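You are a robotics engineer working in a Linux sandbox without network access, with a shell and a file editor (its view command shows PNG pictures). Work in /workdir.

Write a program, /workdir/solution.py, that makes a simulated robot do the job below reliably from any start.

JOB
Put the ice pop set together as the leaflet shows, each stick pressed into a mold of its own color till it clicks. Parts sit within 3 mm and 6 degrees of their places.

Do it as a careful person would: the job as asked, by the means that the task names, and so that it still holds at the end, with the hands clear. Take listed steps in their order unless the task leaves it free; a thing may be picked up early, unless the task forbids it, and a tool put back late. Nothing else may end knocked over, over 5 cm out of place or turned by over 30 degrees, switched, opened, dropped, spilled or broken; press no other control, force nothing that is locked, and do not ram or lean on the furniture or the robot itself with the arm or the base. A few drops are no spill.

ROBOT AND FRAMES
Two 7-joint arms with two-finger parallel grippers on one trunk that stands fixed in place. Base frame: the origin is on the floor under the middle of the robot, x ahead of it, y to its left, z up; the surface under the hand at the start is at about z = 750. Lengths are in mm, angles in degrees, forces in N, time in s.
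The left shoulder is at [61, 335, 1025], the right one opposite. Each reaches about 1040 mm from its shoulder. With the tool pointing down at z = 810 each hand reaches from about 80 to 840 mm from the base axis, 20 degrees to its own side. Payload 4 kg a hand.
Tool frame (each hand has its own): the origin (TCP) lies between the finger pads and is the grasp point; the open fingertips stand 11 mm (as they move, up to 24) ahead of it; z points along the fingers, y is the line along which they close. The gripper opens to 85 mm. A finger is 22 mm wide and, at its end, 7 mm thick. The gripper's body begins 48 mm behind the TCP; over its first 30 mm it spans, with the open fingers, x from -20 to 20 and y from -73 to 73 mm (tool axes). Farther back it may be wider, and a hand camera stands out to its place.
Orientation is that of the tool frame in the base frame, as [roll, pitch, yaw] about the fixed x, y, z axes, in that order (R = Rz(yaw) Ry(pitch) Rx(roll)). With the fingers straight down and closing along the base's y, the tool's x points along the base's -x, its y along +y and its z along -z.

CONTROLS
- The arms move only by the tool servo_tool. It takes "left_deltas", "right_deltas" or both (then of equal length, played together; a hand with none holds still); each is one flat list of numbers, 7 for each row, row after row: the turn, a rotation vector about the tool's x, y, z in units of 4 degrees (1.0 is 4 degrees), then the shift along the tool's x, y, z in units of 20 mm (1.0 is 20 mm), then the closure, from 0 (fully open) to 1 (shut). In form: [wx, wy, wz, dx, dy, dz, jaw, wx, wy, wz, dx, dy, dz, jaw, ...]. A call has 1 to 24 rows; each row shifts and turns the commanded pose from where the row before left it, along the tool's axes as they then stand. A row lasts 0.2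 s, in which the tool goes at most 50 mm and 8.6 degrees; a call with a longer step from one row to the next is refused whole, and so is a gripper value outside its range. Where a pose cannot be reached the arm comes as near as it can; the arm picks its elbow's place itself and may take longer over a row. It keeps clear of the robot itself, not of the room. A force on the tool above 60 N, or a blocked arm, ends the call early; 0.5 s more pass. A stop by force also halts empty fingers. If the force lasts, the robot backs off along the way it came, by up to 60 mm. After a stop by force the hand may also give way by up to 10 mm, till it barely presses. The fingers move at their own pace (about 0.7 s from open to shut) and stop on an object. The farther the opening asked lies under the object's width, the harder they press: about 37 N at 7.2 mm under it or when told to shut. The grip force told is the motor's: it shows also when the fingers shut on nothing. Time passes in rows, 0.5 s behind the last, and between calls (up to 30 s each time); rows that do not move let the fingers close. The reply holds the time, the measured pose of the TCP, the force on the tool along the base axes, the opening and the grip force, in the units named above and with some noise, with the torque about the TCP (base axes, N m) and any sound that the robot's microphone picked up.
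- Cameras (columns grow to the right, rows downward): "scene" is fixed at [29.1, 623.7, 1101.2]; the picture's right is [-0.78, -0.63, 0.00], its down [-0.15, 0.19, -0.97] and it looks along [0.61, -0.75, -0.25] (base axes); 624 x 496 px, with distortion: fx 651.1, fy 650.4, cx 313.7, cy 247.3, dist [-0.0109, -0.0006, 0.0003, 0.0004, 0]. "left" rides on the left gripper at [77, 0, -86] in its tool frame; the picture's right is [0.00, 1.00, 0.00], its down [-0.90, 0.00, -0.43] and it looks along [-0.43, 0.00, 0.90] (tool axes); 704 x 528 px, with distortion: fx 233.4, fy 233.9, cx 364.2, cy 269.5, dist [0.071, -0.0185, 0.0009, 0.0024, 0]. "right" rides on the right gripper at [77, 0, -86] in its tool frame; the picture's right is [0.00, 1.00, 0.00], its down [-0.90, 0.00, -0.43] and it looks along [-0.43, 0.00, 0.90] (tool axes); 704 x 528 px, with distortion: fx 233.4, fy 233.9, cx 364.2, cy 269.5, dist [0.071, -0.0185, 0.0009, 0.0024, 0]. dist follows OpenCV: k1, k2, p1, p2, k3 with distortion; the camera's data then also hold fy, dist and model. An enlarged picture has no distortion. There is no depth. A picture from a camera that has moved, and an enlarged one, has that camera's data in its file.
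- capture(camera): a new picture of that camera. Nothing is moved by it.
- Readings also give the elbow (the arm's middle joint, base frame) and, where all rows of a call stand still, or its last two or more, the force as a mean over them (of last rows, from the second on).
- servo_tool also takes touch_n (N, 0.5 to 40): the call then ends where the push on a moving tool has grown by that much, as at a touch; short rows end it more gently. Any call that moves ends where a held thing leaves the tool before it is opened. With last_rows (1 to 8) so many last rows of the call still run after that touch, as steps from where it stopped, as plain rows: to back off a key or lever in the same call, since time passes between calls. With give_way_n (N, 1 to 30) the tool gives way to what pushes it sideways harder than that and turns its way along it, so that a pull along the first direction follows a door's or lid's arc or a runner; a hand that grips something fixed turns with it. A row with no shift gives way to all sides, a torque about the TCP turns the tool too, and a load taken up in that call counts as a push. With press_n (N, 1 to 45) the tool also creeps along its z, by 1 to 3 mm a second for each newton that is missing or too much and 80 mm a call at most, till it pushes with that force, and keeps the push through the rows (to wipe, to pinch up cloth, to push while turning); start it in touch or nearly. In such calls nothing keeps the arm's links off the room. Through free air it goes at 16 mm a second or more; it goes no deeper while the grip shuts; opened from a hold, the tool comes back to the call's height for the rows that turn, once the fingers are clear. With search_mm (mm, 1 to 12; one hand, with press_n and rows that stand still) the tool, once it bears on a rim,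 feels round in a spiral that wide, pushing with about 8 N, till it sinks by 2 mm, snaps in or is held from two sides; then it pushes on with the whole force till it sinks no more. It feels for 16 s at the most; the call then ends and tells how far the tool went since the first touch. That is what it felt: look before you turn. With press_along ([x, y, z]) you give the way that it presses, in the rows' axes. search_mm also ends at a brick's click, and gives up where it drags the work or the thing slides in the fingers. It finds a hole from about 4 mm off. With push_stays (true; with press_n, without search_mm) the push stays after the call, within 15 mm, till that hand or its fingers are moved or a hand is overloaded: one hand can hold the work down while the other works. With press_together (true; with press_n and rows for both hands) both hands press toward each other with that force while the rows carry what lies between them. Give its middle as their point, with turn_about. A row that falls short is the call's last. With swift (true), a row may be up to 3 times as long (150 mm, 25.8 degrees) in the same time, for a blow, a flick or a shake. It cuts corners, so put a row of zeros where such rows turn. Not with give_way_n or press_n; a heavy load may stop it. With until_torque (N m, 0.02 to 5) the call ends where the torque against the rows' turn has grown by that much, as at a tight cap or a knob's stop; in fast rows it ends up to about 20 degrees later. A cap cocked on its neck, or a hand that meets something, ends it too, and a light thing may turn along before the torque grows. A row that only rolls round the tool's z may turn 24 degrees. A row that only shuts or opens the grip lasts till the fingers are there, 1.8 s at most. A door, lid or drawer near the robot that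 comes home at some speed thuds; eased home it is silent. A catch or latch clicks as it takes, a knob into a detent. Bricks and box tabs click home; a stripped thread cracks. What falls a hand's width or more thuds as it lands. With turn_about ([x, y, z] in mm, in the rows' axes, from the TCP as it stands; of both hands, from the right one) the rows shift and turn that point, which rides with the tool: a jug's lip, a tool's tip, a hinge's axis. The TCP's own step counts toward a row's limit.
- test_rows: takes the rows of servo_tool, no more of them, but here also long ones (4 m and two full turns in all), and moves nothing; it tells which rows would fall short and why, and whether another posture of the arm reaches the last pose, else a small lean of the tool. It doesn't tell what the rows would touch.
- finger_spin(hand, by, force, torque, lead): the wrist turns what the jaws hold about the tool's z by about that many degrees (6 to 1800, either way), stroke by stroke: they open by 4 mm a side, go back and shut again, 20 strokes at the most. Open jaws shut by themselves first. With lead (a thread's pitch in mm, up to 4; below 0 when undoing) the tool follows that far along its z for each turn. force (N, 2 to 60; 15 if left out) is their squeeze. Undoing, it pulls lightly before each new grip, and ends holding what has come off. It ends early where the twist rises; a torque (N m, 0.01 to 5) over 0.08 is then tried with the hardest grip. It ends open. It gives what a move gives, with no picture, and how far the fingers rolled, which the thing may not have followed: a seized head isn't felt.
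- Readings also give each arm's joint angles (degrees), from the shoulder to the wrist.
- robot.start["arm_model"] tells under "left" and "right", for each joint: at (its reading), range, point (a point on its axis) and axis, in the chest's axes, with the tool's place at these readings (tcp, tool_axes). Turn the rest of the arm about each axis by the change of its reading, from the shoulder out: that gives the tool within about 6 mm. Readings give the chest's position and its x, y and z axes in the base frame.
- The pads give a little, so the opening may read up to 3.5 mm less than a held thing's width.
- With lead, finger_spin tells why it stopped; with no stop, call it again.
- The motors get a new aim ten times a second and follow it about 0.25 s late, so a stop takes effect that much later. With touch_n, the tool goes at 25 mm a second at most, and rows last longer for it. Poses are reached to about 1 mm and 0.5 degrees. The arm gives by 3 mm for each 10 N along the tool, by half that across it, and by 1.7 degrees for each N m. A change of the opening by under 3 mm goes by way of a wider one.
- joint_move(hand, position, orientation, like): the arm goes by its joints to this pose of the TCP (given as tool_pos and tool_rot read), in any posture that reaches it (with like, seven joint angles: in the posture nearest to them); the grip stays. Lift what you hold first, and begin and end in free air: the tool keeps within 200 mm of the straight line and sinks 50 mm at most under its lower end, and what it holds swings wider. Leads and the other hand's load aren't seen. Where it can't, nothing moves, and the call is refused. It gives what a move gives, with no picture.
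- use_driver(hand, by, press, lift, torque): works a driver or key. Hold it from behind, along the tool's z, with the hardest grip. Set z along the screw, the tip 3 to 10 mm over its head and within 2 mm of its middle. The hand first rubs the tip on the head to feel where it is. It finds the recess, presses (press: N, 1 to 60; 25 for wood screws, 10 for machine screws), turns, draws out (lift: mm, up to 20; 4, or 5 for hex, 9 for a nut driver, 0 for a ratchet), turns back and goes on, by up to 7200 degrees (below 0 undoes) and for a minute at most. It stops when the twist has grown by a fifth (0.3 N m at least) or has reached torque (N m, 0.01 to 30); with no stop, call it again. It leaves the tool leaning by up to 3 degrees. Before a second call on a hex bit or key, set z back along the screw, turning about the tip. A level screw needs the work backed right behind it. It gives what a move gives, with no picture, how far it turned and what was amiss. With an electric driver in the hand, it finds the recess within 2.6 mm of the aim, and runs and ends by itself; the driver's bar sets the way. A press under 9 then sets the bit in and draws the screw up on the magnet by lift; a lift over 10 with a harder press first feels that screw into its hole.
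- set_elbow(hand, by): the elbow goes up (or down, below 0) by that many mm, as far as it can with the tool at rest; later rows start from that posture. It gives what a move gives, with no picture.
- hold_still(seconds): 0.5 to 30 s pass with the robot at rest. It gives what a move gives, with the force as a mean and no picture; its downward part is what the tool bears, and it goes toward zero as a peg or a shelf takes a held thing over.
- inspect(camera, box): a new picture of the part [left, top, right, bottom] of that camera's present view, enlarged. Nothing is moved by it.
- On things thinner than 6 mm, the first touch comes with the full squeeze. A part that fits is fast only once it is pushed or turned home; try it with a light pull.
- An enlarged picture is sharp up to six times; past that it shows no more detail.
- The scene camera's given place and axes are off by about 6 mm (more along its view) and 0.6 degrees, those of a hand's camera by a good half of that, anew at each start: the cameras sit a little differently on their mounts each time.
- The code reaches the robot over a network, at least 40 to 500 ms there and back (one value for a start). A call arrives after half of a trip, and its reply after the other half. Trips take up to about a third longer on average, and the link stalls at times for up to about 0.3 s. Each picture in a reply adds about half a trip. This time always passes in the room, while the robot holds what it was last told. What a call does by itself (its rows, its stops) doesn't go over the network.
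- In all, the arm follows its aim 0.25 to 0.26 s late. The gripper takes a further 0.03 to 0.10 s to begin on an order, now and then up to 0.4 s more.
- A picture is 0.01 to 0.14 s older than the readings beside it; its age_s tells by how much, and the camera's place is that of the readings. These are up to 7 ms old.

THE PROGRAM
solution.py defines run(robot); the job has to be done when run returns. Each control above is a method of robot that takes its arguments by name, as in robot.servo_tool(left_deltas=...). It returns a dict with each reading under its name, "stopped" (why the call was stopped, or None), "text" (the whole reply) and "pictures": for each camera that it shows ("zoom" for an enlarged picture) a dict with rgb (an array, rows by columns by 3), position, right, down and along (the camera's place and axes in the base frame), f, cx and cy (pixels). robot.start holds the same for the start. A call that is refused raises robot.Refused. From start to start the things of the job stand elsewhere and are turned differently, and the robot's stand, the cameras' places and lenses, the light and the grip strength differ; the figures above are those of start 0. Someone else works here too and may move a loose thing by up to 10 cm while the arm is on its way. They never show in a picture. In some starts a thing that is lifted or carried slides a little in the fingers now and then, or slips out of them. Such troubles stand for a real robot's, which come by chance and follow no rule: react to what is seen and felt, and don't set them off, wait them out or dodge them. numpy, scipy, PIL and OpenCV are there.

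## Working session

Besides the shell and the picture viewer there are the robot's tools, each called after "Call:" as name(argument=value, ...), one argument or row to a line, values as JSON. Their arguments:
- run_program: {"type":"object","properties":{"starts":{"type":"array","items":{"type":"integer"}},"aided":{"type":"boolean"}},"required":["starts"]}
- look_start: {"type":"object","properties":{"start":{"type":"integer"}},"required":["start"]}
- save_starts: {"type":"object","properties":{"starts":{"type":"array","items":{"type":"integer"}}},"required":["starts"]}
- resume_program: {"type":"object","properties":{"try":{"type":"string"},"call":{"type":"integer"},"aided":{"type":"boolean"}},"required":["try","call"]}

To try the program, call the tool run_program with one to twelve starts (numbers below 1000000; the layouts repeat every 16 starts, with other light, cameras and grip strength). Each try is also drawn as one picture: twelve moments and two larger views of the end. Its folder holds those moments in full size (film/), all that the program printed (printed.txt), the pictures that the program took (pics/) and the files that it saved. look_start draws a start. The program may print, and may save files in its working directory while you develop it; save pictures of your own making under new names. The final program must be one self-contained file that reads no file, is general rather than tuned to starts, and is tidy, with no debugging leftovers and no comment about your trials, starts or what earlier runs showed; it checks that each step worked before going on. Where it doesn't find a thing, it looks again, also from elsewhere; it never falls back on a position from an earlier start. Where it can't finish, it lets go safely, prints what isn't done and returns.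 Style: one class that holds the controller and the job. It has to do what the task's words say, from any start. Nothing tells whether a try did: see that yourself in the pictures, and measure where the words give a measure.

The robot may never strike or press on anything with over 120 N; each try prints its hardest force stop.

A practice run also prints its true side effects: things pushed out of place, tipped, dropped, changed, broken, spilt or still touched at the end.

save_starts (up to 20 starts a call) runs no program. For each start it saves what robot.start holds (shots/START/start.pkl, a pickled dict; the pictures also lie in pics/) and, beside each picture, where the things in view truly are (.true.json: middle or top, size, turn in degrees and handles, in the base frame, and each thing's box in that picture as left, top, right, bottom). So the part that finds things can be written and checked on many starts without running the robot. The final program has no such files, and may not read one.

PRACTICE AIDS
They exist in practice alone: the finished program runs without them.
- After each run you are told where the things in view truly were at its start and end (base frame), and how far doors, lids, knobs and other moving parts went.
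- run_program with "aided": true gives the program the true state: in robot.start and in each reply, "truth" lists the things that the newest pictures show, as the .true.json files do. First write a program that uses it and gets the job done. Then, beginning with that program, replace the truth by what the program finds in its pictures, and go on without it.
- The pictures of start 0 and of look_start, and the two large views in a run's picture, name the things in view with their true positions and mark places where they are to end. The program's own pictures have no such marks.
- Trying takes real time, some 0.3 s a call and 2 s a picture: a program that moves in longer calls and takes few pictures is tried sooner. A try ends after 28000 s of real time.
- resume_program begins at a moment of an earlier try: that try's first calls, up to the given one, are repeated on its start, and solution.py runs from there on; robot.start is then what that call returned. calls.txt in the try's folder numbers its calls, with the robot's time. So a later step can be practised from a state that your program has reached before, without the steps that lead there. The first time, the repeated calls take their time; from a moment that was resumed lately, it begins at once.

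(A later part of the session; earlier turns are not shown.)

View /workdir/shots/0/pics/000_scene.png

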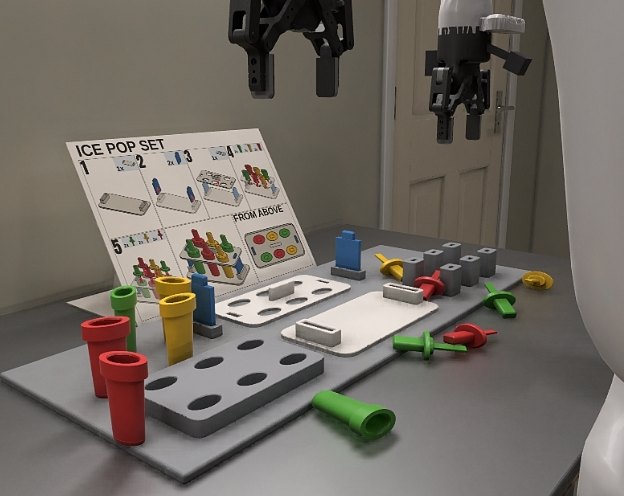

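```bash
cd /workdir; mkdir -p v; python3 -c "
from PIL import Image
for k in range(4):
    im=Image.new('RGB',(1248,992))
    for j in range(4):
        im.paste(Image.open(f'shots/{4*k+j}/pics/000_scene.png'),((j%2)*624,(j//2)*496))
    im.save(f'v/sc{k}.png')
"
python3 -c "
import json
for s in range(16):
    d={}
    for c in ['scene','left','right']:
        for t in json.load(open(f'shots/{s}/pics/000_{c}.true.json'))['things']:
            d[(t['name'],tuple(t['centre']))]=t
    print('---',s,len(d))
    for k in sorted(d):
        t=d[k]; print('  ',t['name'],t['centre'],t['size'],t['yaw'],t['tilt'],t['foot_top_z'],{a:b for a,b in t.items() if a not in ('name','centre','size','yaw','tilt','foot_top_z','box')} or '')
"
```

```text
--- 0 16
   blue stand leg [693.0, -295.0, 804.0] [8.0, 50.0, 84.0] -90.0 0 [762.0, 846.0] 
   blue stand leg [693.0, 55.0, 804.0] [8.0, 50.0, 84.0] -90.0 0 [762.0, 846.0] 
   green ice pop mold [396.0, 115.0, 763.0] [51.0, 31.0, 86.0] 78.0 86 [741.0, 785.0] 
   green ice pop mold [704.0, 170.0, 805.0] [51.0, 31.0, 86.0] 135.0 0 [762.0, 848.0] 
   green ice pop stick [414.0, -91.0, 766.0] [54.0, 32.0, 96.0] -56.0 86 [743.0, 789.0] 
   green ice pop stick [421.0, -326.0, 767.0] [54.0, 32.0, 96.0] -134.0 104 [740.0, 795.0] 
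   ice pop stand foot [538.0, -120.0, 775.0] [250.0, 125.0, 26.0] -90.0 0 [762.0, 788.0] 
   red ice pop mold [530.0, 294.0, 805.0] [51.0, 31.0, 86.0] -165.0 0 [762.0, 848.0] 
   red ice pop mold [628.0, 247.0, 805.0] [51.0, 31.0, 86.0] 63.0 0 [762.0, 848.0] 
   red ice pop stick [387.0, -159.0, 766.0] [54.0, 32.0, 96.0] -14.0 83 [741.0, 790.0] 
   red ice pop stick [525.0, -292.0, 779.0] [54.0, 32.0, 96.0] -171.0 104 [752.0, 807.0] 
   white rack plate [698.0, -120.0, 776.0] [245.0, 115.0, 28.0] -90.0 0 [762.0, 790.0] 
   yellow ice pop mold [629.0, 146.0, 805.0] [51.0, 31.0, 86.0] 92.0 0 [762.0, 848.0] 
   yellow ice pop mold [694.0, 100.0, 805.0] [51.0, 31.0, 86.0] -161.0 0 [762.0, 848.0] 
   yellow ice pop stick [410.0, -464.0, 767.0] [54.0, 32.0, 96.0] 2.0 104 [740.0, 795.0] 
   yellow ice pop stick [636.0, -350.0, 779.0] [54.0, 32.0, 96.0] -112.0 104 [752.0, 807.0] 
--- 1 16
   blue stand leg [693.0, -145.0, 804.0] [8.0, 50.0, 84.0] -90.0 0 [762.0, 846.0] 
   blue stand leg [693.0, 205.0, 804.0] [8.0, 50.0, 84.0] -90.0 0 [762.0, 846.0] 
   green ice pop mold [406.0, 204.0, 793.0] [51.0, 31.0, 86.0] -121.0 0 [750.0, 836.0] 
   green ice pop mold [406.0, 318.0, 793.0] [51.0, 31.0, 86.0] -17.0 0 [750.0, 836.0] 
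   green ice pop stick [423.0, -72.0, 766.0] [54.0, 32.0, 96.0] -68.0 85 [744.0, 788.0] 
   green ice pop stick [503.0, -197.0, 812.0] [54.0, 32.0, 96.0] 91.0 3 [762.0, 861.0] 
   ice pop stand foot [538.0, 30.0, 775.0] [250.0, 125.0, 26.0] -90.0 0 [762.0, 788.0] 
   red ice pop mold [422.0, 395.0, 793.0] [51.0, 31.0, 86.0] 160.0 0 [750.0, 836.0] 
   red ice pop mold [679.0, 275.0, 805.0] [51.0, 31.0, 86.0] 92.0 0 [762.0, 848.0] 
   red ice pop stick [444.0, -295.0, 776.0] [54.0, 32.0, 96.0] 82.0 67 [739.0, 813.0] 
   red ice pop stick [547.0, -373.0, 779.0] [54.0, 32.0, 96.0] 164.0 104 [752.0, 807.0] 
   white rack plate [698.0, 30.0, 776.0] [245.0, 115.0, 28.0] -90.0 0 [762.0, 790.0] 
   yellow ice pop mold [573.0, 415.0, 805.0] [51.0, 31.0, 86.0] 164.0 0 [762.0, 848.0] 
   yellow ice pop mold [645.0, 416.0, 805.0] [51.0, 31.0, 86.0] -36.0 0 [762.0, 848.0] 
   yellow ice pop stick [650.0, -290.0, 779.0] [54.0, 32.0, 96.0] 167.0 104 [752.0, 807.0] 
   yellow ice pop stick [690.0, -228.0, 779.0] [54.0, 32.0, 96.0] 22.0 104 [752.0, 807.0] 
--- 2 16
   blue stand leg [743.0, -145.0, 804.0] [8.0, 50.0, 84.0] -90.0 0 [762.0, 846.0] 
   blue stand leg [743.0, 205.0, 804.0] [8.0, 50.0, 84.0] -90.0 0 [762.0, 846.0] 
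   green ice pop mold [460.0, 363.0, 793.0] [51.0, 31.0, 86.0] -131.0 0 [750.0, 836.0] 
   green ice pop mold [710.0, 287.0, 805.0] [51.0, 31.0, 86.0] 164.0 0 [762.0, 848.0] 
   green ice pop stick [593.0, -340.0, 779.0] [54.0, 32.0, 96.0] -11.0 104 [752.0, 807.0] 
   green ice pop stick [752.0, -191.0, 779.0] [54.0, 32.0, 96.0] 108.0 104 [752.0, 807.0] 
   ice pop stand foot [588.0, 30.0, 775.0] [250.0, 125.0, 26.0] -90.0 0 [762.0, 788.0] 
   red ice pop mold [519.0, 446.0, 805.0] [51.0, 31.0, 86.0] -94.0 0 [762.0, 848.0] 
   red ice pop mold [679.0, 432.0, 805.0] [51.0, 31.0, 86.0] 80.0 0 [762.0, 848.0] 
   red ice pop stick [511.0, -327.0, 779.0] [54.0, 32.0, 96.0] 170.0 104 [752.0, 807.0] 
   red ice pop stick [709.0, -304.0, 779.0] [54.0, 32.0, 96.0] -45.0 104 [752.0, 807.0] 
   white rack plate [748.0, 30.0, 776.0] [245.0, 115.0, 28.0] -90.0 0 [762.0, 790.0] 
   yellow ice pop mold [463.0, 178.0, 793.0] [51.0, 31.0, 86.0] -112.0 0 [750.0, 836.0] 
   yellow ice pop mold [788.0, 281.0, 805.0] [51.0, 31.0, 86.0] -91.0 0 [762.0, 848.0] 
   yellow ice pop stick [631.0, -366.0, 779.0] [54.0, 32.0, 96.0] -58.0 104 [752.0, 807.0] 
   yellow ice pop stick [660.0, -299.0, 778.0] [54.0, 32.0, 96.0] -146.0 80 [750.0, 806.0] 
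--- 3 16
   blue stand leg [743.0, -145.0, 804.0] [8.0, 50.0, 84.0] -90.0 0 [762.0, 846.0] 
   blue stand leg [743.0, 205.0, 804.0] [8.0, 50.0, 84.0] -90.0 0 [762.0, 846.0] 
   green ice pop mold [462.0, 56.0, 793.0] [51.0, 31.0, 86.0] 16.0 0 [750.0, 836.0] 
   green ice pop mold [496.0, 352.0, 805.0] [51.0, 31.0, 86.0] -99.0 0 [762.0, 848.0] 
   green ice pop stick [548.0, -354.0, 779.0] [54.0, 32.0, 96.0] -129.0 104 [752.0, 807.0] 
   green ice pop stick [671.0, -275.0, 779.0] [54.0, 32.0, 96.0] -169.0 104 [752.0, 807.0] 
   ice pop stand foot [588.0, 30.0, 775.0] [250.0, 125.0, 26.0] -90.0 0 [762.0, 788.0] 
   red ice pop mold [701.0, 288.0, 805.0] [51.0, 31.0, 86.0] 17.0 0 [762.0, 848.0] 
   red ice pop mold [712.0, 369.0, 805.0] [51.0, 31.0, 86.0] 137.0 0 [762.0, 848.0] 
   red ice pop stick [423.0, -202.0, 767.0] [54.0, 32.0, 96.0] 157.0 104 [740.0, 795.0] 
   red ice pop stick [698.0, -199.0, 779.0] [54.0, 32.0, 96.0] -151.0 104 [752.0, 807.0] 
   white rack plate [748.0, 30.0, 776.0] [245.0, 115.0, 28.0] -90.0 0 [762.0, 790.0] 
   yellow ice pop mold [468.0, 171.0, 793.0] [51.0, 31.0, 86.0] -57.0 0 [750.0, 836.0] 
   yellow ice pop mold [513.0, 443.0, 805.0] [51.0, 31.0, 86.0] 12.0 0 [762.0, 848.0] 
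   yellow ice pop stick [468.0, -234.0, 767.0] [54.0, 32.0, 96.0] -3.0 104 [740.0, 795.0] 
   yellow ice pop stick [672.0, -384.0, 779.0] [54.0, 32.0, 96.0] -44.0 121 [740.0, 818.0] 
--- 4 16
   blue stand leg [743.0, -245.0, 804.0] [8.0, 50.0, 84.0] -90.0 0 [762.0, 846.0] 
   blue stand leg [743.0, 105.0, 804.0] [8.0, 50.0, 84.0] -90.0 0 [762.0, 846.0] 
   green ice pop mold [496.0, 273.0, 805.0] [51.0, 31.0, 86.0] 55.0 0 [762.0, 848.0] 
   green ice pop mold [498.0, 161.0, 805.0] [51.0, 31.0, 86.0] 176.0 0 [762.0, 848.0] 
   green ice pop stick [709.0, -336.0, 779.0] [54.0, 32.0, 96.0] -154.0 104 [752.0, 807.0] 
   green ice pop stick [778.0, -351.0, 779.0] [54.0, 32.0, 96.0] -113.0 104 [752.0, 807.0] 
   ice pop stand foot [588.0, -70.0, 775.0] [250.0, 125.0, 26.0] -90.0 0 [762.0, 788.0] 
   red ice pop mold [481.0, -18.0, 793.0] [51.0, 31.0, 86.0] 110.0 0 [750.0, 836.0] 
   red ice pop mold [540.0, 439.0, 763.0] [51.0, 31.0, 86.0] 138.0 86 [741.0, 785.0] 
   red ice pop stick [475.0, -247.0, 770.0] [54.0, 32.0, 96.0] 178.0 104 [732.0, 808.0] 
   red ice pop stick [627.0, -209.0, 780.0] [54.0, 32.0, 96.0] -72.0 103 [747.0, 812.0] 
   white rack plate [748.0, -70.0, 776.0] [245.0, 115.0, 28.0] -90.0 0 [762.0, 790.0] 
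   yellow ice pop mold [473.0, 74.0, 793.0] [51.0, 31.0, 86.0] 88.0 0 [750.0, 836.0] 
   yellow ice pop mold [675.0, 304.0, 805.0] [51.0, 31.0, 86.0] 12.0 0 [762.0, 848.0] 
   yellow ice pop stick [510.0, -176.0, 777.0] [54.0, 32.0, 96.0] 93.0 71 [743.0, 810.0] 
   yellow ice pop stick [711.0, -456.0, 779.0] [54.0, 32.0, 96.0] 113.0 104 [752.0, 807.0] 
--- 5 16
   blue stand leg [693.0, -95.0, 804.0] [8.0, 50.0, 84.0] -90.0 0 [762.0, 846.0] 
   blue stand leg [693.0, 255.0, 804.0] [8.0, 50.0, 84.0] -90.0 0 [762.0, 846.0] 
   green ice pop mold [497.0, 495.0, 805.0] [51.0, 31.0, 86.0] 53.0 0 [762.0, 848.0] 
   green ice pop mold [626.0, 473.0, 805.0] [51.0, 31.0, 86.0] -105.0 0 [762.0, 848.0] 
   green ice pop stick [448.0, -312.0, 779.0] [54.0, 32.0, 96.0] 143.0 104 [752.0, 807.0] 
   green ice pop stick [656.0, -293.0, 779.0] [54.0, 32.0, 96.0] -97.0 104 [752.0, 807.0] 
   ice pop stand foot [538.0, 80.0, 775.0] [250.0, 125.0, 26.0] -90.0 0 [762.0, 788.0] 
   red ice pop mold [386.0, 253.0, 763.0] [51.0, 31.0, 86.0] -104.0 86 [741.0, 785.0] 
   red ice pop mold [616.0, 255.0, 805.0] [51.0, 31.0, 86.0] -96.0 0 [762.0, 848.0] 
   red ice pop stick [624.0, -152.0, 779.0] [54.0, 32.0, 96.0] 175.0 104 [752.0, 807.0] 
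   red ice pop stick [671.0, -235.0, 779.0] [54.0, 32.0, 96.0] -148.0 104 [752.0, 807.0] 
   white rack plate [698.0, 80.0, 776.0] [245.0, 115.0, 28.0] -90.0 0 [762.0, 790.0] 
   yellow ice pop mold [455.0, 323.0, 805.0] [51.0, 31.0, 86.0] -81.0 0 [762.0, 848.0] 
   yellow ice pop mold [703.0, 326.0, 805.0] [51.0, 31.0, 86.0] 162.0 0 [762.0, 848.0] 
   yellow ice pop stick [263.0, -72.0, 767.0] [54.0, 32.0, 96.0] -92.0 104 [740.0, 795.0] 
   yellow ice pop stick [373.0, 74.0, 767.0] [54.0, 32.0, 96.0] 156.0 104 [740.0, 795.0] 
--- 6 16
   blue stand leg [743.0, -245.0, 804.0] [8.0, 50.0, 84.0] -90.0 0 [762.0, 846.0] 
   blue stand leg [743.0, 105.0, 804.0] [8.0, 50.0, 84.0] -90.0 0 [762.0, 846.0] 
   green ice pop mold [597.0, 344.0, 805.0] [51.0, 31.0, 86.0] -31.0 0 [762.0, 848.0] 
   green ice pop mold [715.0, 184.0, 805.0] [51.0, 31.0, 86.0] 144.0 0 [762.0, 848.0] 
   green ice pop stick [387.0, -358.0, 767.0] [54.0, 32.0, 96.0] 94.0 104 [740.0, 795.0] 
   green ice pop stick [740.0, -396.0, 779.0] [54.0, 32.0, 96.0] 124.0 104 [752.0, 807.0] 
   ice pop stand foot [588.0, -70.0, 775.0] [250.0, 125.0, 26.0] -90.0 0 [762.0, 788.0] 
   red ice pop mold [678.0, 288.0, 805.0] [51.0, 31.0, 86.0] 59.0 0 [762.0, 848.0] 
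   red ice pop mold [804.0, 189.0, 805.0] [51.0, 31.0, 86.0] 133.0 0 [762.0, 848.0] 
   red ice pop stick [513.0, -302.0, 779.0] [54.0, 32.0, 96.0] -95.0 117 [742.0, 816.0] 
   red ice pop stick [547.0, -458.0, 779.0] [54.0, 32.0, 96.0] 67.0 104 [752.0, 807.0] 
   white rack plate [748.0, -70.0, 776.0] [245.0, 115.0, 28.0] -90.0 0 [762.0, 790.0] 
   yellow ice pop mold [460.0, 180.0, 793.0] [51.0, 31.0, 86.0] -102.0 0 [750.0, 836.0] 
   yellow ice pop mold [511.0, 97.0, 805.0] [51.0, 31.0, 86.0] -125.0 0 [762.0, 848.0] 
   yellow ice pop stick [455.0, -100.0, 767.0] [54.0, 32.0, 96.0] -39.0 104 [740.0, 795.0] 
   yellow ice pop stick [735.0, -288.0, 779.0] [54.0, 32.0, 96.0] -127.0 104 [752.0, 807.0] 
--- 7 16
   blue stand leg [693.0, -145.0, 804.0] [8.0, 50.0, 84.0] -90.0 0 [762.0, 846.0] 
   blue stand leg [693.0, 205.0, 804.0] [8.0, 50.0, 84.0] -90.0 0 [762.0, 846.0] 
   green ice pop mold [378.0, 168.0, 763.0] [51.0, 31.0, 86.0] 91.0 86 [741.0, 785.0] 
   green ice pop mold [547.0, 438.0, 805.0] [51.0, 31.0, 86.0] 103.0 0 [762.0, 848.0] 
   green ice pop stick [576.0, -132.0, 779.0] [54.0, 32.0, 96.0] 115.0 104 [752.0, 807.0] 
   green ice pop stick [689.0, -330.0, 779.0] [54.0, 32.0, 96.0] 76.0 104 [752.0, 807.0] 
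   ice pop stand foot [538.0, 30.0, 775.0] [250.0, 125.0, 26.0] -90.0 0 [762.0, 788.0] 
   red ice pop mold [686.0, 347.0, 805.0] [51.0, 31.0, 86.0] -1.0 0 [762.0, 848.0] 
   red ice pop mold [697.0, 286.0, 805.0] [51.0, 31.0, 86.0] -43.0 0 [762.0, 848.0] 
   red ice pop stick [391.0, -257.0, 767.0] [54.0, 32.0, 96.0] 164.0 104 [740.0, 795.0] 
   red ice pop stick [459.0, -256.0, 779.0] [54.0, 32.0, 96.0] -141.0 104 [752.0, 807.0] 
   white rack plate [698.0, 30.0, 776.0] [245.0, 115.0, 28.0] -90.0 0 [762.0, 790.0] 
   yellow ice pop mold [417.0, 354.0, 793.0] [51.0, 31.0, 86.0] -16.0 0 [750.0, 836.0] 
   yellow ice pop mold [624.0, 435.0, 805.0] [51.0, 31.0, 86.0] 162.0 0 [762.0, 848.0] 
   yellow ice pop stick [557.0, -407.0, 770.0] [54.0, 32.0, 96.0] 88.0 104 [732.0, 808.0] 
   yellow ice pop stick [685.0, -208.0, 779.0] [54.0, 32.0, 96.0] -126.0 104 [752.0, 807.0] 
--- 8 16
   blue stand leg [693.0, -95.0, 804.0] [8.0, 50.0, 84.0] -90.0 0 [762.0, 846.0] 
   blue stand leg [693.0, 255.0, 804.0] [8.0, 50.0, 84.0] -90.0 0 [762.0, 846.0] 
   green ice pop mold [430.0, 226.0, 793.0] [51.0, 31.0, 86.0] 95.0 0 [750.0, 836.0] 
   green ice pop mold [638.0, 384.0, 805.0] [51.0, 31.0, 86.0] -45.0 0 [762.0, 848.0] 
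   green ice pop stick [457.0, -215.0, 779.0] [54.0, 32.0, 96.0] 29.0 104 [752.0, 807.0] 
   green ice pop stick [515.0, -305.0, 779.0] [54.0, 32.0, 96.0] 84.0 104 [752.0, 807.0] 
   ice pop stand foot [538.0, 80.0, 775.0] [250.0, 125.0, 26.0] -90.0 0 [762.0, 788.0] 
   red ice pop mold [421.0, 154.0, 793.0] [51.0, 31.0, 86.0] -126.0 0 [750.0, 836.0] 
   red ice pop mold [647.0, 312.0, 805.0] [51.0, 31.0, 86.0] -75.0 0 [762.0, 848.0] 
   red ice pop stick [576.0, -344.0, 779.0] [54.0, 32.0, 96.0] 0.0 121 [740.0, 817.0] 
   red ice pop stick [660.0, -184.0, 779.0] [54.0, 32.0, 96.0] 39.0 104 [752.0, 807.0] 
   white rack plate [698.0, 80.0, 776.0] [245.0, 115.0, 28.0] -90.0 0 [762.0, 790.0] 
   yellow ice pop mold [477.0, 545.0, 763.0] [51.0, 31.0, 86.0] 174.0 86 [741.0, 785.0] 
   yellow ice pop mold [738.0, 334.0, 805.0] [51.0, 31.0, 86.0] -6.0 0 [762.0, 848.0] 
   yellow ice pop stick [340.0, -156.0, 767.0] [54.0, 32.0, 96.0] -64.0 104 [740.0, 795.0] 
   yellow ice pop stick [538.0, -213.0, 779.0] [54.0, 32.0, 96.0] 12.0 104 [752.0, 807.0] 
--- 9 16
   blue stand leg [743.0, -245.0, 804.0] [8.0, 50.0, 84.0] -90.0 0 [762.0, 846.0] 
   blue stand leg [743.0, 105.0, 804.0] [8.0, 50.0, 84.0] -90.0 0 [762.0, 846.0] 
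   green ice pop mold [476.0, 244.0, 793.0] [51.0, 31.0, 86.0] 117.0 0 [750.0, 836.0] 
   green ice pop mold [717.0, 225.0, 805.0] [51.0, 31.0, 86.0] 33.0 0 [762.0, 848.0] 
   green ice pop stick [505.0, -276.0, 780.0] [54.0, 32.0, 96.0] -56.0 120 [735.0, 825.0] 
   green ice pop stick [676.0, -327.0, 779.0] [54.0, 32.0, 96.0] -163.0 104 [752.0, 807.0] 
   ice pop stand foot [588.0, -70.0, 775.0] [250.0, 125.0, 26.0] -90.0 0 [762.0, 788.0] 
   red ice pop mold [692.0, 296.0, 805.0] [51.0, 31.0, 86.0] 104.0 0 [762.0, 848.0] 
   red ice pop mold [762.0, 151.0, 805.0] [51.0, 31.0, 86.0] -103.0 0 [762.0, 848.0] 
   red ice pop stick [511.0, -415.0, 779.0] [54.0, 32.0, 96.0] -32.0 104 [752.0, 807.0] 
   red ice pop stick [704.0, -410.0, 779.0] [54.0, 32.0, 96.0] 127.0 104 [752.0, 807.0] 
   white rack plate [748.0, -70.0, 776.0] [245.0, 115.0, 28.0] -90.0 0 [762.0, 790.0] 
   yellow ice pop mold [531.0, 403.0, 763.0] [51.0, 31.0, 86.0] 42.0 86 [741.0, 785.0] 
   yellow ice pop mold [623.0, 130.0, 805.0] [51.0, 31.0, 86.0] -90.0 0 [762.0, 848.0] 
   yellow ice pop stick [579.0, -311.0, 795.0] [54.0, 32.0, 96.0] -85.0 52 [741.0, 850.0] 
   yellow ice pop stick [679.0, -255.0, 779.0] [54.0, 32.0, 96.0] -128.0 104 [752.0, 807.0] 
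--- 10 16
   blue stand leg [743.0, -145.0, 804.0] [8.0, 50.0, 84.0] -90.0 0 [762.0, 846.0] 
   blue stand leg [743.0, 205.0, 804.0] [8.0, 50.0, 84.0] -90.0 0 [762.0, 846.0] 
   green ice pop mold [480.0, 379.0, 793.0] [51.0, 31.0, 86.0] -109.0 0 [750.0, 836.0] 
   green ice pop mold [670.0, 273.0, 805.0] [51.0, 31.0, 86.0] 82.0 0 [762.0, 848.0] 
   green ice pop stick [368.0, -205.0, 767.0] [54.0, 32.0, 96.0] -100.0 104 [740.0, 795.0] 
   green ice pop stick [751.0, -214.0, 779.0] [54.0, 32.0, 96.0] 105.0 104 [752.0, 807.0] 
   ice pop stand foot [588.0, 30.0, 775.0] [250.0, 125.0, 26.0] -90.0 0 [762.0, 788.0] 
   red ice pop mold [458.0, 44.0, 793.0] [51.0, 31.0, 86.0] 169.0 0 [750.0, 836.0] 
   red ice pop mold [558.0, 436.0, 805.0] [51.0, 31.0, 86.0] 94.0 0 [762.0, 848.0] 
   red ice pop stick [399.0, -355.0, 767.0] [54.0, 32.0, 96.0] -62.0 104 [740.0, 795.0] 
   red ice pop stick [671.0, -383.0, 779.0] [54.0, 32.0, 96.0] 159.0 104 [752.0, 807.0] 
   white rack plate [748.0, 30.0, 776.0] [245.0, 115.0, 28.0] -90.0 0 [762.0, 790.0] 
   yellow ice pop mold [441.0, 235.0, 763.0] [51.0, 31.0, 86.0] 102.0 86 [741.0, 785.0] 
   yellow ice pop mold [748.0, 281.0, 805.0] [51.0, 31.0, 86.0] 68.0 0 [762.0, 848.0] 
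   yellow ice pop stick [406.0, -70.0, 767.0] [54.0, 32.0, 96.0] 38.0 103 [737.0, 797.0] 
   yellow ice pop stick [566.0, -350.0, 779.0] [54.0, 32.0, 96.0] -115.0 104 [752.0, 807.0] 
--- 11 16
   blue stand leg [693.0, -95.0, 804.0] [8.0, 50.0, 84.0] -90.0 0 [762.0, 846.0] 
   blue stand leg [693.0, 255.0, 804.0] [8.0, 50.0, 84.0] -90.0 0 [762.0, 846.0] 
   green ice pop mold [555.0, 520.0, 793.0] [51.0, 31.0, 86.0] -18.0 0 [750.0, 836.0] 
   green ice pop mold [647.0, 419.0, 805.0] [51.0, 31.0, 86.0] -28.0 0 [762.0, 848.0] 
   green ice pop stick [402.0, -209.0, 767.0] [54.0, 32.0, 96.0] -170.0 104 [740.0, 795.0] 
   green ice pop stick [496.0, -355.0, 770.0] [54.0, 32.0, 96.0] 53.0 104 [732.0, 807.0] 
   ice pop stand foot [538.0, 80.0, 775.0] [250.0, 125.0, 26.0] -90.0 0 [762.0, 788.0] 
   red ice pop mold [367.0, 147.0, 763.0] [51.0, 31.0, 86.0] 96.0 86 [741.0, 785.0] 
   red ice pop mold [410.0, 428.0, 793.0] [51.0, 31.0, 86.0] -157.0 0 [750.0, 836.0] 
   red ice pop stick [486.0, -101.0, 812.0] [54.0, 32.0, 96.0] 25.0 4 [762.0, 862.0] 
   red ice pop stick [564.0, -356.0, 767.0] [54.0, 32.0, 96.0] 7.0 104 [740.0, 795.0] 
   white rack plate [698.0, 80.0, 776.0] [245.0, 115.0, 28.0] -90.0 0 [762.0, 790.0] 
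   yellow ice pop mold [629.0, 306.0, 805.0] [51.0, 31.0, 86.0] 70.0 0 [762.0, 848.0] 
   yellow ice pop mold [744.0, 329.0, 805.0] [51.0, 31.0, 86.0] 132.0 0 [762.0, 848.0] 
   yellow ice pop stick [541.0, -215.0, 779.0] [54.0, 32.0, 96.0] 171.0 104 [752.0, 807.0] 
   yellow ice pop stick [716.0, -241.0, 779.0] [54.0, 32.0, 96.0] 107.0 104 [752.0, 807.0] 
--- 12 16
   blue stand leg [693.0, -95.0, 804.0] [8.0, 50.0, 84.0] -90.0 0 [762.0, 846.0] 
   blue stand leg [693.0, 255.0, 804.0] [8.0, 50.0, 84.0] -90.0 0 [762.0, 846.0] 
   green ice pop mold [395.0, 123.0, 763.0] [51.0, 31.0, 86.0] 75.0 86 [741.0, 785.0] 
   green ice pop mold [404.0, 426.0, 763.0] [51.0, 31.0, 86.0] -144.0 86 [741.0, 785.0] 
   green ice pop stick [440.0, -388.0, 767.0] [54.0, 32.0, 96.0] -58.0 104 [740.0, 795.0] 
   green ice pop stick [451.0, -326.0, 779.0] [54.0, 32.0, 96.0] -101.0 121 [740.0, 818.0] 
   ice pop stand foot [538.0, 80.0, 775.0] [250.0, 125.0, 26.0] -90.0 0 [762.0, 788.0] 
   red ice pop mold [510.0, 547.0, 763.0] [51.0, 31.0, 86.0] 34.0 86 [741.0, 785.0] 
   red ice pop mold [736.0, 330.0, 805.0] [51.0, 31.0, 86.0] 77.0 0 [762.0, 848.0] 
   red ice pop stick [330.0, -259.0, 767.0] [54.0, 32.0, 96.0] 95.0 104 [740.0, 795.0] 
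   red ice pop stick [656.0, -211.0, 779.0] [54.0, 32.0, 96.0] -49.0 104 [752.0, 807.0] 
   white rack plate [698.0, 80.0, 776.0] [245.0, 115.0, 28.0] -90.0 0 [762.0, 790.0] 
   yellow ice pop mold [414.0, 236.0, 793.0] [51.0, 31.0, 86.0] 131.0 0 [750.0, 836.0] 
   yellow ice pop mold [633.0, 434.0, 805.0] [51.0, 31.0, 86.0] 91.0 0 [762.0, 848.0] 
   yellow ice pop stick [404.0, -86.0, 767.0] [54.0, 32.0, 96.0] -4.0 104 [740.0, 795.0] 
   yellow ice pop stick [511.0, -215.0, 811.0] [54.0, 32.0, 96.0] 9.0 7 [762.0, 861.0] 
--- 13 16
   blue stand leg [693.0, -295.0, 804.0] [8.0, 50.0, 84.0] -90.0 0 [762.0, 846.0] 
   blue stand leg [693.0, 55.0, 804.0] [8.0, 50.0, 84.0] -90.0 0 [762.0, 846.0] 
   green ice pop mold [404.0, -178.0, 793.0] [51.0, 31.0, 86.0] -171.0 0 [750.0, 836.0] 
   green ice pop mold [669.0, 183.0, 805.0] [51.0, 31.0, 86.0] 158.0 0 [762.0, 848.0] 
   green ice pop stick [562.0, -515.0, 779.0] [54.0, 32.0, 96.0] 34.0 104 [752.0, 807.0] 
   green ice pop stick [717.0, -395.0, 779.0] [54.0, 32.0, 96.0] 18.0 104 [752.0, 807.0] 
   ice pop stand foot [538.0, -120.0, 775.0] [250.0, 125.0, 26.0] -90.0 0 [762.0, 788.0] 
   red ice pop mold [520.0, 320.0, 793.0] [51.0, 31.0, 86.0] -53.0 0 [750.0, 836.0] 
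   red ice pop mold [636.0, 105.0, 805.0] [51.0, 31.0, 86.0] 119.0 0 [762.0, 848.0] 
   red ice pop stick [464.0, -300.0, 779.0] [54.0, 32.0, 96.0] 12.0 104 [752.0, 807.0] 
   red ice pop stick [637.0, -410.0, 779.0] [54.0, 32.0, 96.0] -95.0 104 [752.0, 807.0] 
   white rack plate [698.0, -120.0, 776.0] [245.0, 115.0, 28.0] -90.0 0 [762.0, 790.0] 
   yellow ice pop mold [416.0, 46.0, 793.0] [51.0, 31.0, 86.0] 142.0 0 [750.0, 836.0] 
   yellow ice pop mold [451.0, 233.0, 805.0] [51.0, 31.0, 86.0] -89.0 0 [762.0, 848.0] 
   yellow ice pop stick [322.0, -99.0, 767.0] [54.0, 32.0, 96.0] -77.0 104 [740.0, 795.0] 
   yellow ice pop stick [400.0, -299.0, 767.0] [54.0, 32.0, 96.0] 158.0 104 [740.0, 795.0] 
--- 14 16
   blue stand leg [743.0, -145.0, 804.0] [8.0, 50.0, 84.0] -90.0 0 [762.0, 846.0] 
   blue stand leg [743.0, 205.0, 804.0] [8.0, 50.0, 84.0] -90.0 0 [762.0, 846.0] 
   green ice pop mold [684.0, 374.0, 805.0] [51.0, 31.0, 86.0] 96.0 0 [762.0, 848.0] 
   green ice pop mold [748.0, 292.0, 805.0] [51.0, 31.0, 86.0] 77.0 0 [762.0, 848.0] 
   green ice pop stick [508.0, -154.0, 779.0] [54.0, 32.0, 96.0] -77.0 121 [739.0, 819.0] 
   green ice pop stick [680.0, -361.0, 779.0] [54.0, 32.0, 96.0] 135.0 104 [752.0, 807.0] 
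   red ice pop mold [547.0, 435.0, 805.0] [51.0, 31.0, 86.0] 10.0 0 [762.0, 848.0] 
   red ice pop mold [624.0, 369.0, 805.0] [51.0, 31.0, 86.0] 87.0 0 [762.0, 848.0] 
   red ice pop stick [590.0, -284.0, 779.0] [54.0, 32.0, 96.0] 3.0 104 [752.0, 807.0] 
   red ice pop stick [594.0, -407.0, 768.0] [54.0, 32.0, 96.0] 49.0 103 [735.0, 801.0] 
   tray divider [438.0, 791.0, 788.0] [254.0, 6.0, 64.0] -90.0 0 [756.0, 820.0] 
   white rack plate [748.0, 30.0, 776.0] [245.0, 115.0, 28.0] -90.0 0 [762.0, 790.0] 
   yellow ice pop mold [497.0, 272.0, 805.0] [51.0, 31.0, 86.0] 112.0 0 [762.0, 848.0] 
   yellow ice pop mold [623.0, 230.0, 805.0] [51.0, 31.0, 86.0] -90.0 0 [762.0, 848.0] 
   yellow ice pop stick [493.0, -250.0, 777.0] [54.0, 32.0, 96.0] -71.0 77 [748.0, 807.0] 
   yellow ice pop stick [701.0, -206.0, 779.0] [54.0, 32.0, 96.0] 111.0 104 [752.0, 807.0] 
--- 15 16
   blue stand leg [743.0, -145.0, 804.0] [8.0, 50.0, 84.0] -90.0 0 [762.0, 846.0] 
   blue stand leg [743.0, 205.0, 804.0] [8.0, 50.0, 84.0] -90.0 0 [762.0, 846.0] 
   green ice pop mold [462.0, 302.0, 793.0] [51.0, 31.0, 86.0] -10.0 0 [750.0, 836.0] 
   green ice pop mold [791.0, 282.0, 805.0] [51.0, 31.0, 86.0] -30.0 0 [762.0, 848.0] 
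   green ice pop stick [372.0, -218.0, 767.0] [54.0, 32.0, 96.0] -63.0 104 [740.0, 795.0] 
   green ice pop stick [472.0, -353.0, 768.0] [54.0, 32.0, 96.0] -160.0 103 [735.0, 800.0] 
   ice pop stand foot [588.0, 30.0, 775.0] [250.0, 125.0, 26.0] -90.0 0 [762.0, 788.0] 
   red ice pop mold [525.0, 430.0, 805.0] [51.0, 31.0, 86.0] 1.0 0 [762.0, 848.0] 
   red ice pop mold [698.0, 297.0, 805.0] [51.0, 31.0, 86.0] -19.0 0 [762.0, 848.0] 
   red ice pop stick [664.0, -286.0, 779.0] [54.0, 32.0, 96.0] 16.0 104 [752.0, 807.0] 
   red ice pop stick [738.0, -282.0, 779.0] [54.0, 32.0, 96.0] 20.0 104 [752.0, 807.0] 
   white rack plate [748.0, 30.0, 776.0] [245.0, 115.0, 28.0] -90.0 0 [762.0, 790.0] 
   yellow ice pop mold [440.0, 195.0, 763.0] [51.0, 31.0, 86.0] 66.0 86 [741.0, 785.0] 
   yellow ice pop mold [724.0, 360.0, 805.0] [51.0, 31.0, 86.0] -146.0 0 [762.0, 848.0] 
   yellow ice pop stick [505.0, -30.0, 779.0] [54.0, 32.0, 96.0] 49.0 96 [758.0, 800.0] 
   yellow ice pop stick [667.0, -443.0, 767.0] [54.0, 32.0, 96.0] 81.0 104 [740.0, 795.0] 
```

View /workdir/v/sc0.png

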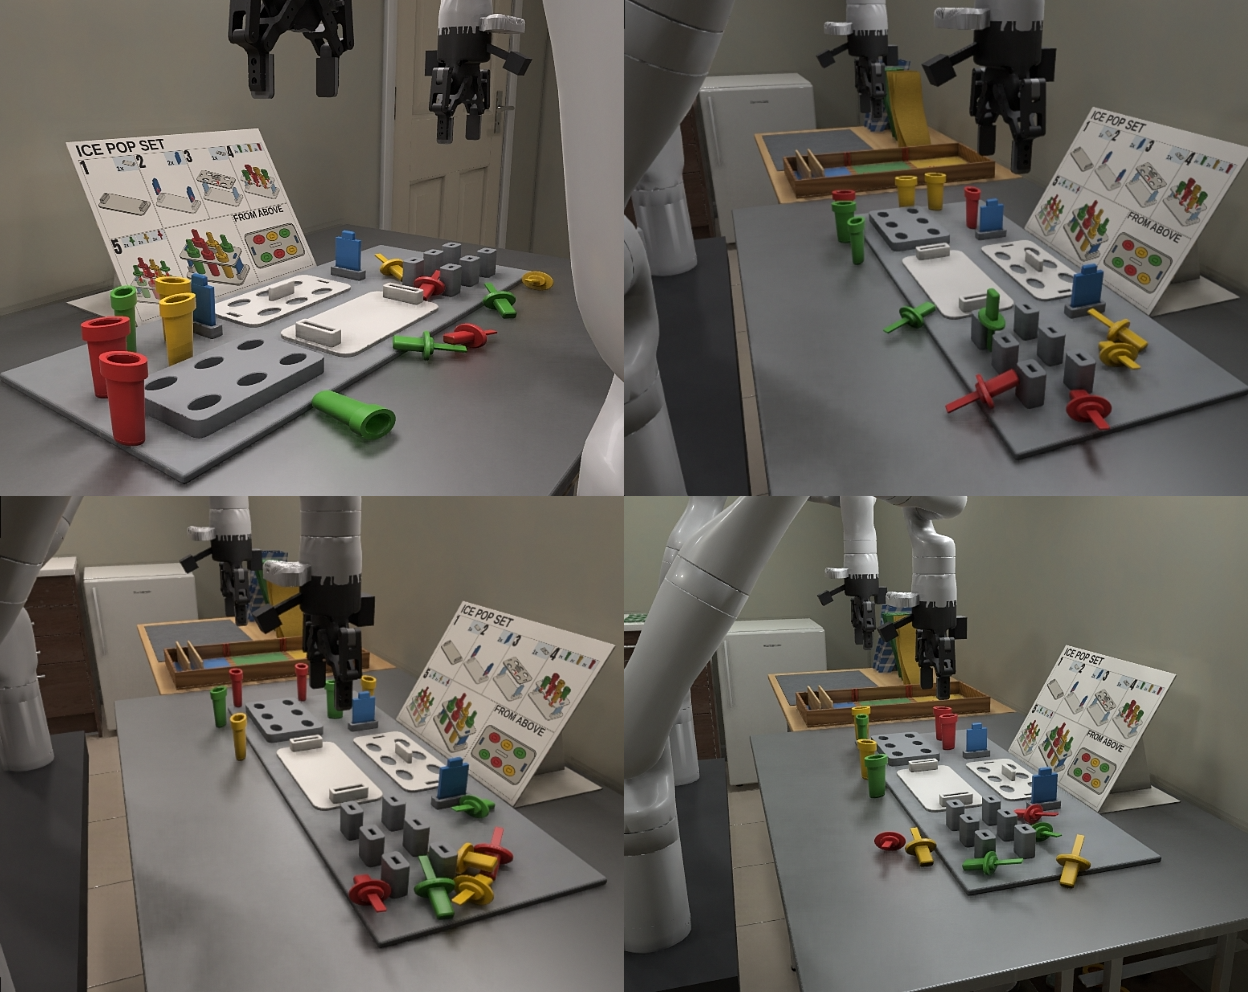

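View /workdir/v/sc1.png

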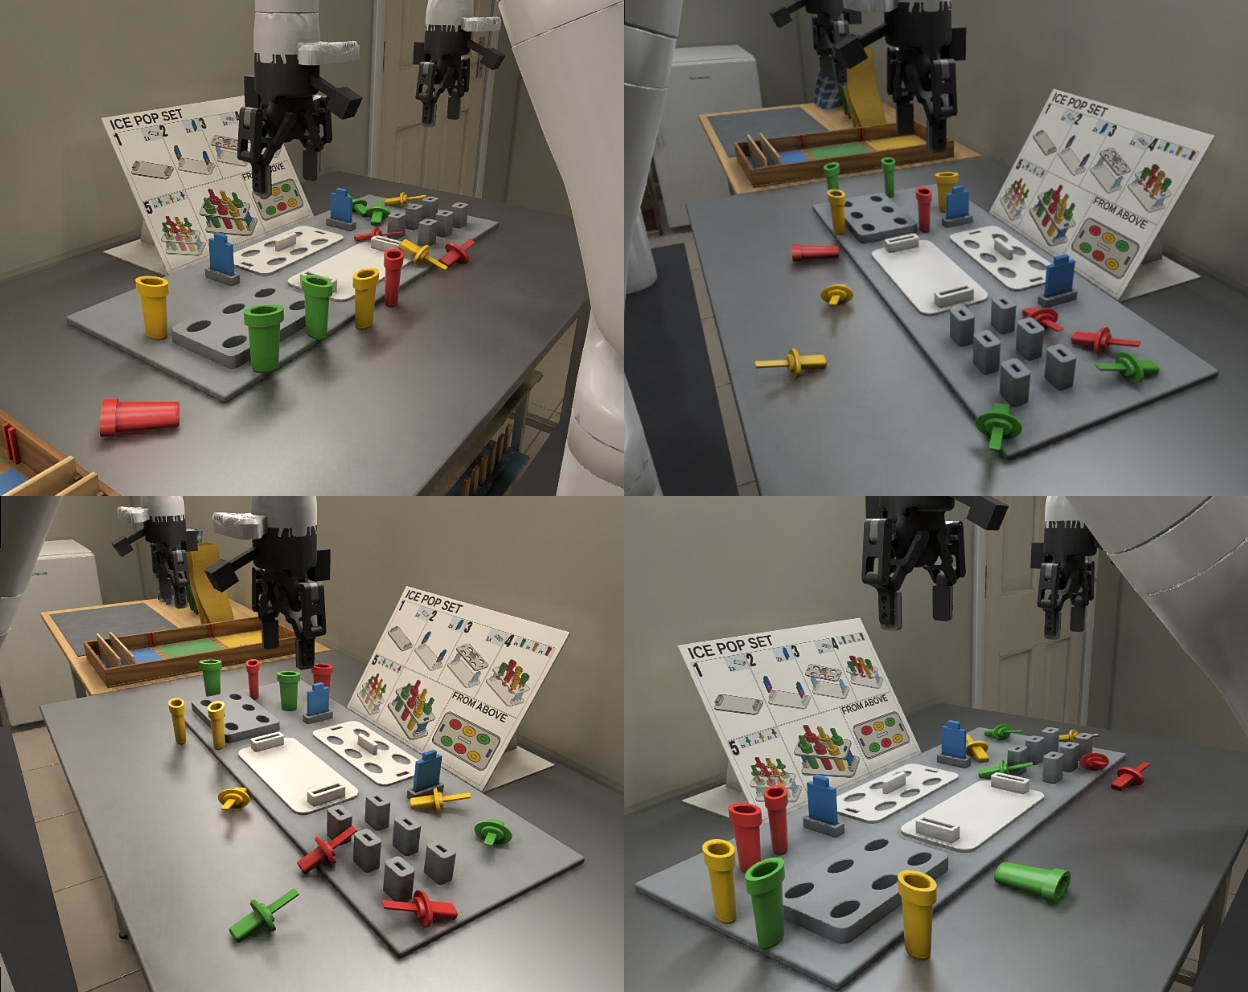

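View /workdir/v/sc2.png

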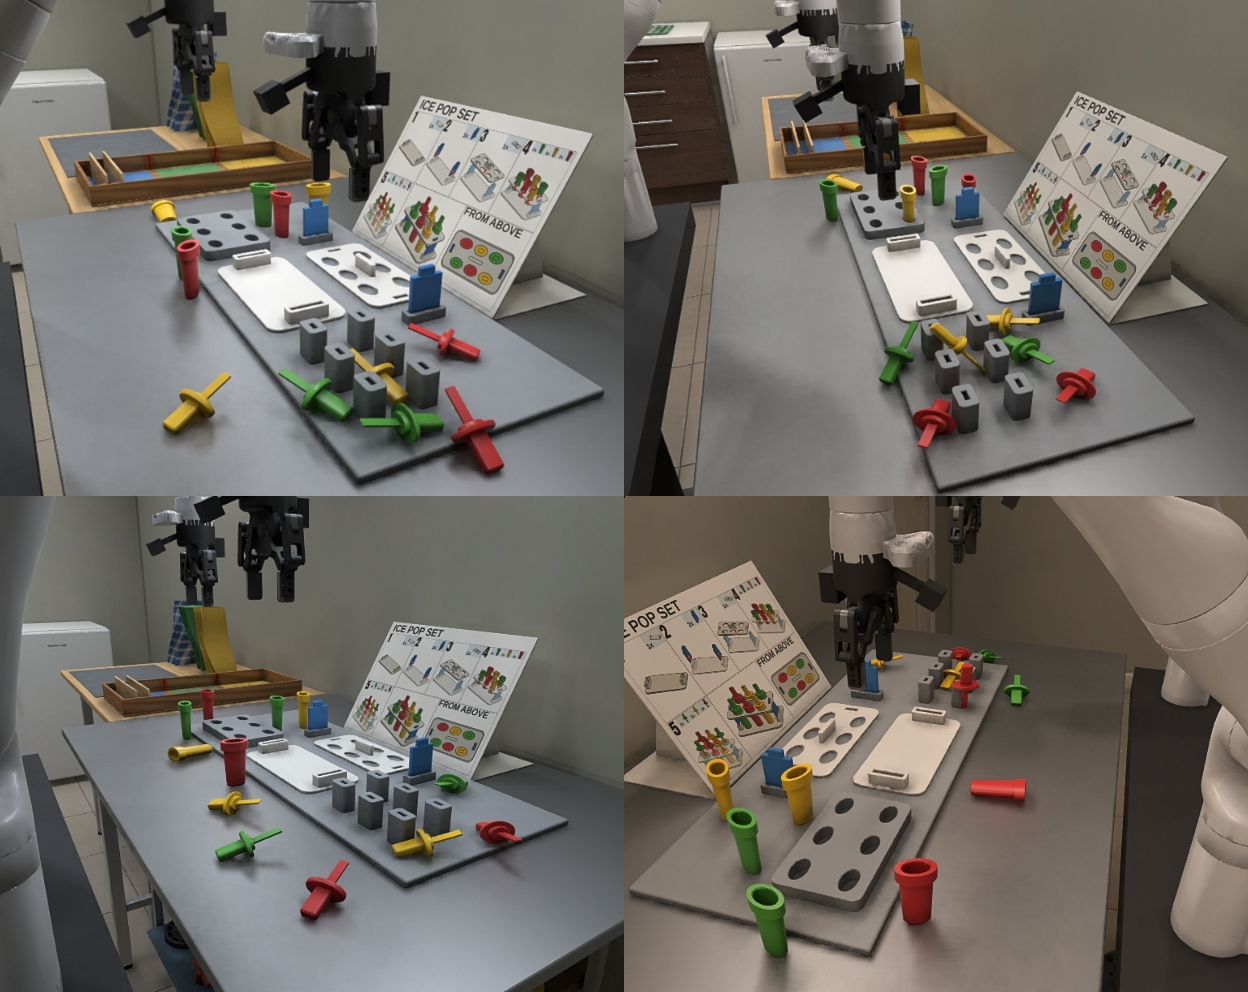

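View /workdir/v/sc3.png

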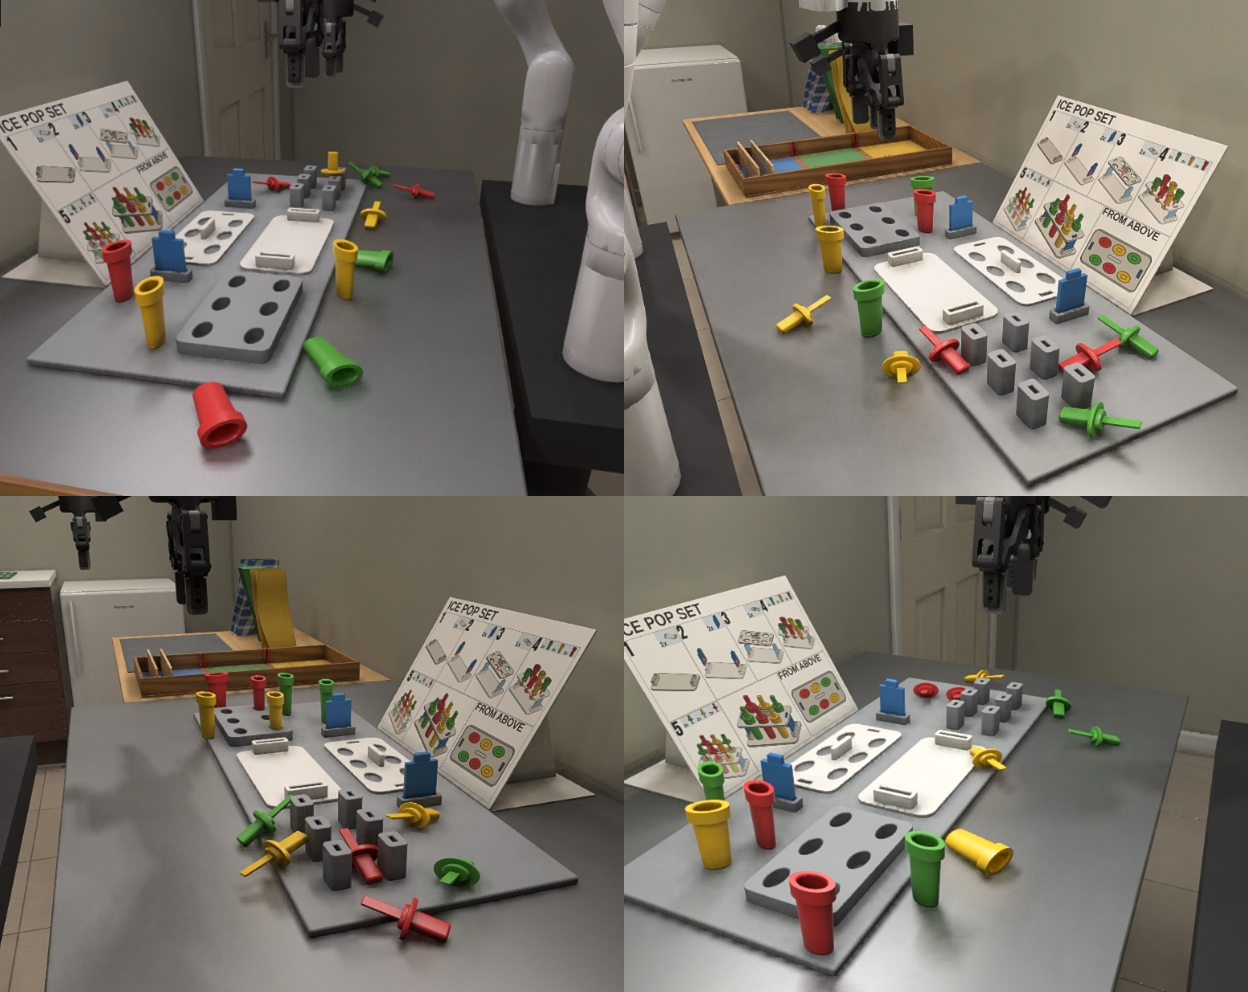

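```bash
cd /workdir; cat > solution.py <<'E'
import numpy as np, pickle, time
from scipy.spatial.transform import Rotation as Ro
def run(robot):
    r=robot.inspect(camera='scene',box=[60,120,330,330]); print(r['text']); print({k:v for k,v in r['pictures']['zoom'].items() if k!='rgb'}, r['pictures']['zoom']['rgb'].shape)
    robot.inspect(camera='scene',box=[220,195,324,280])
    robot.inspect(camera='scene',box=[170,215,274,298])
    robot.inspect(camera='scene',box=[200,260,360,360])
    robot.inspect(camera='scene',box=[320,220,424,310])
    robot.inspect(camera='scene',box=[390,290,500,370])
    robot.inspect(camera='scene',box=[300,370,404,450])
    robot.inspect(camera='scene',box=[70,130,174,220])
    robot.inspect(camera='scene',box=[160,130,284,220])
    r=robot.inspect(camera='right',box=[290,110,530,220]); print(r['text']); print({k:v for k,v in r['pictures']['zoom'].items() if k!='rgb'}, r['pictures']['zoom']['rgb'].shape)
    r=robot.capture(camera='right');print(r['text'], r.keys())
    r=robot.servo_tool(right_deltas=[0,0,0,0,0,1,0]*3); print(r['text'], r.keys(), r['pictures'].keys())
    r=robot.hold_still(seconds=0.5); print(r['text'], r.keys())
    r=robot.test_rows(right_deltas=[0,0,0,-30,0,1,0]); print(r['text'], r.keys())
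    import os,sys; print(os.getcwd(), os.cpu_count(), sys.version)
    t=time.time(); a=np.random.rand(1000,1000); a@a; print(time.time()-t)
E
```

```text
(no output)
```

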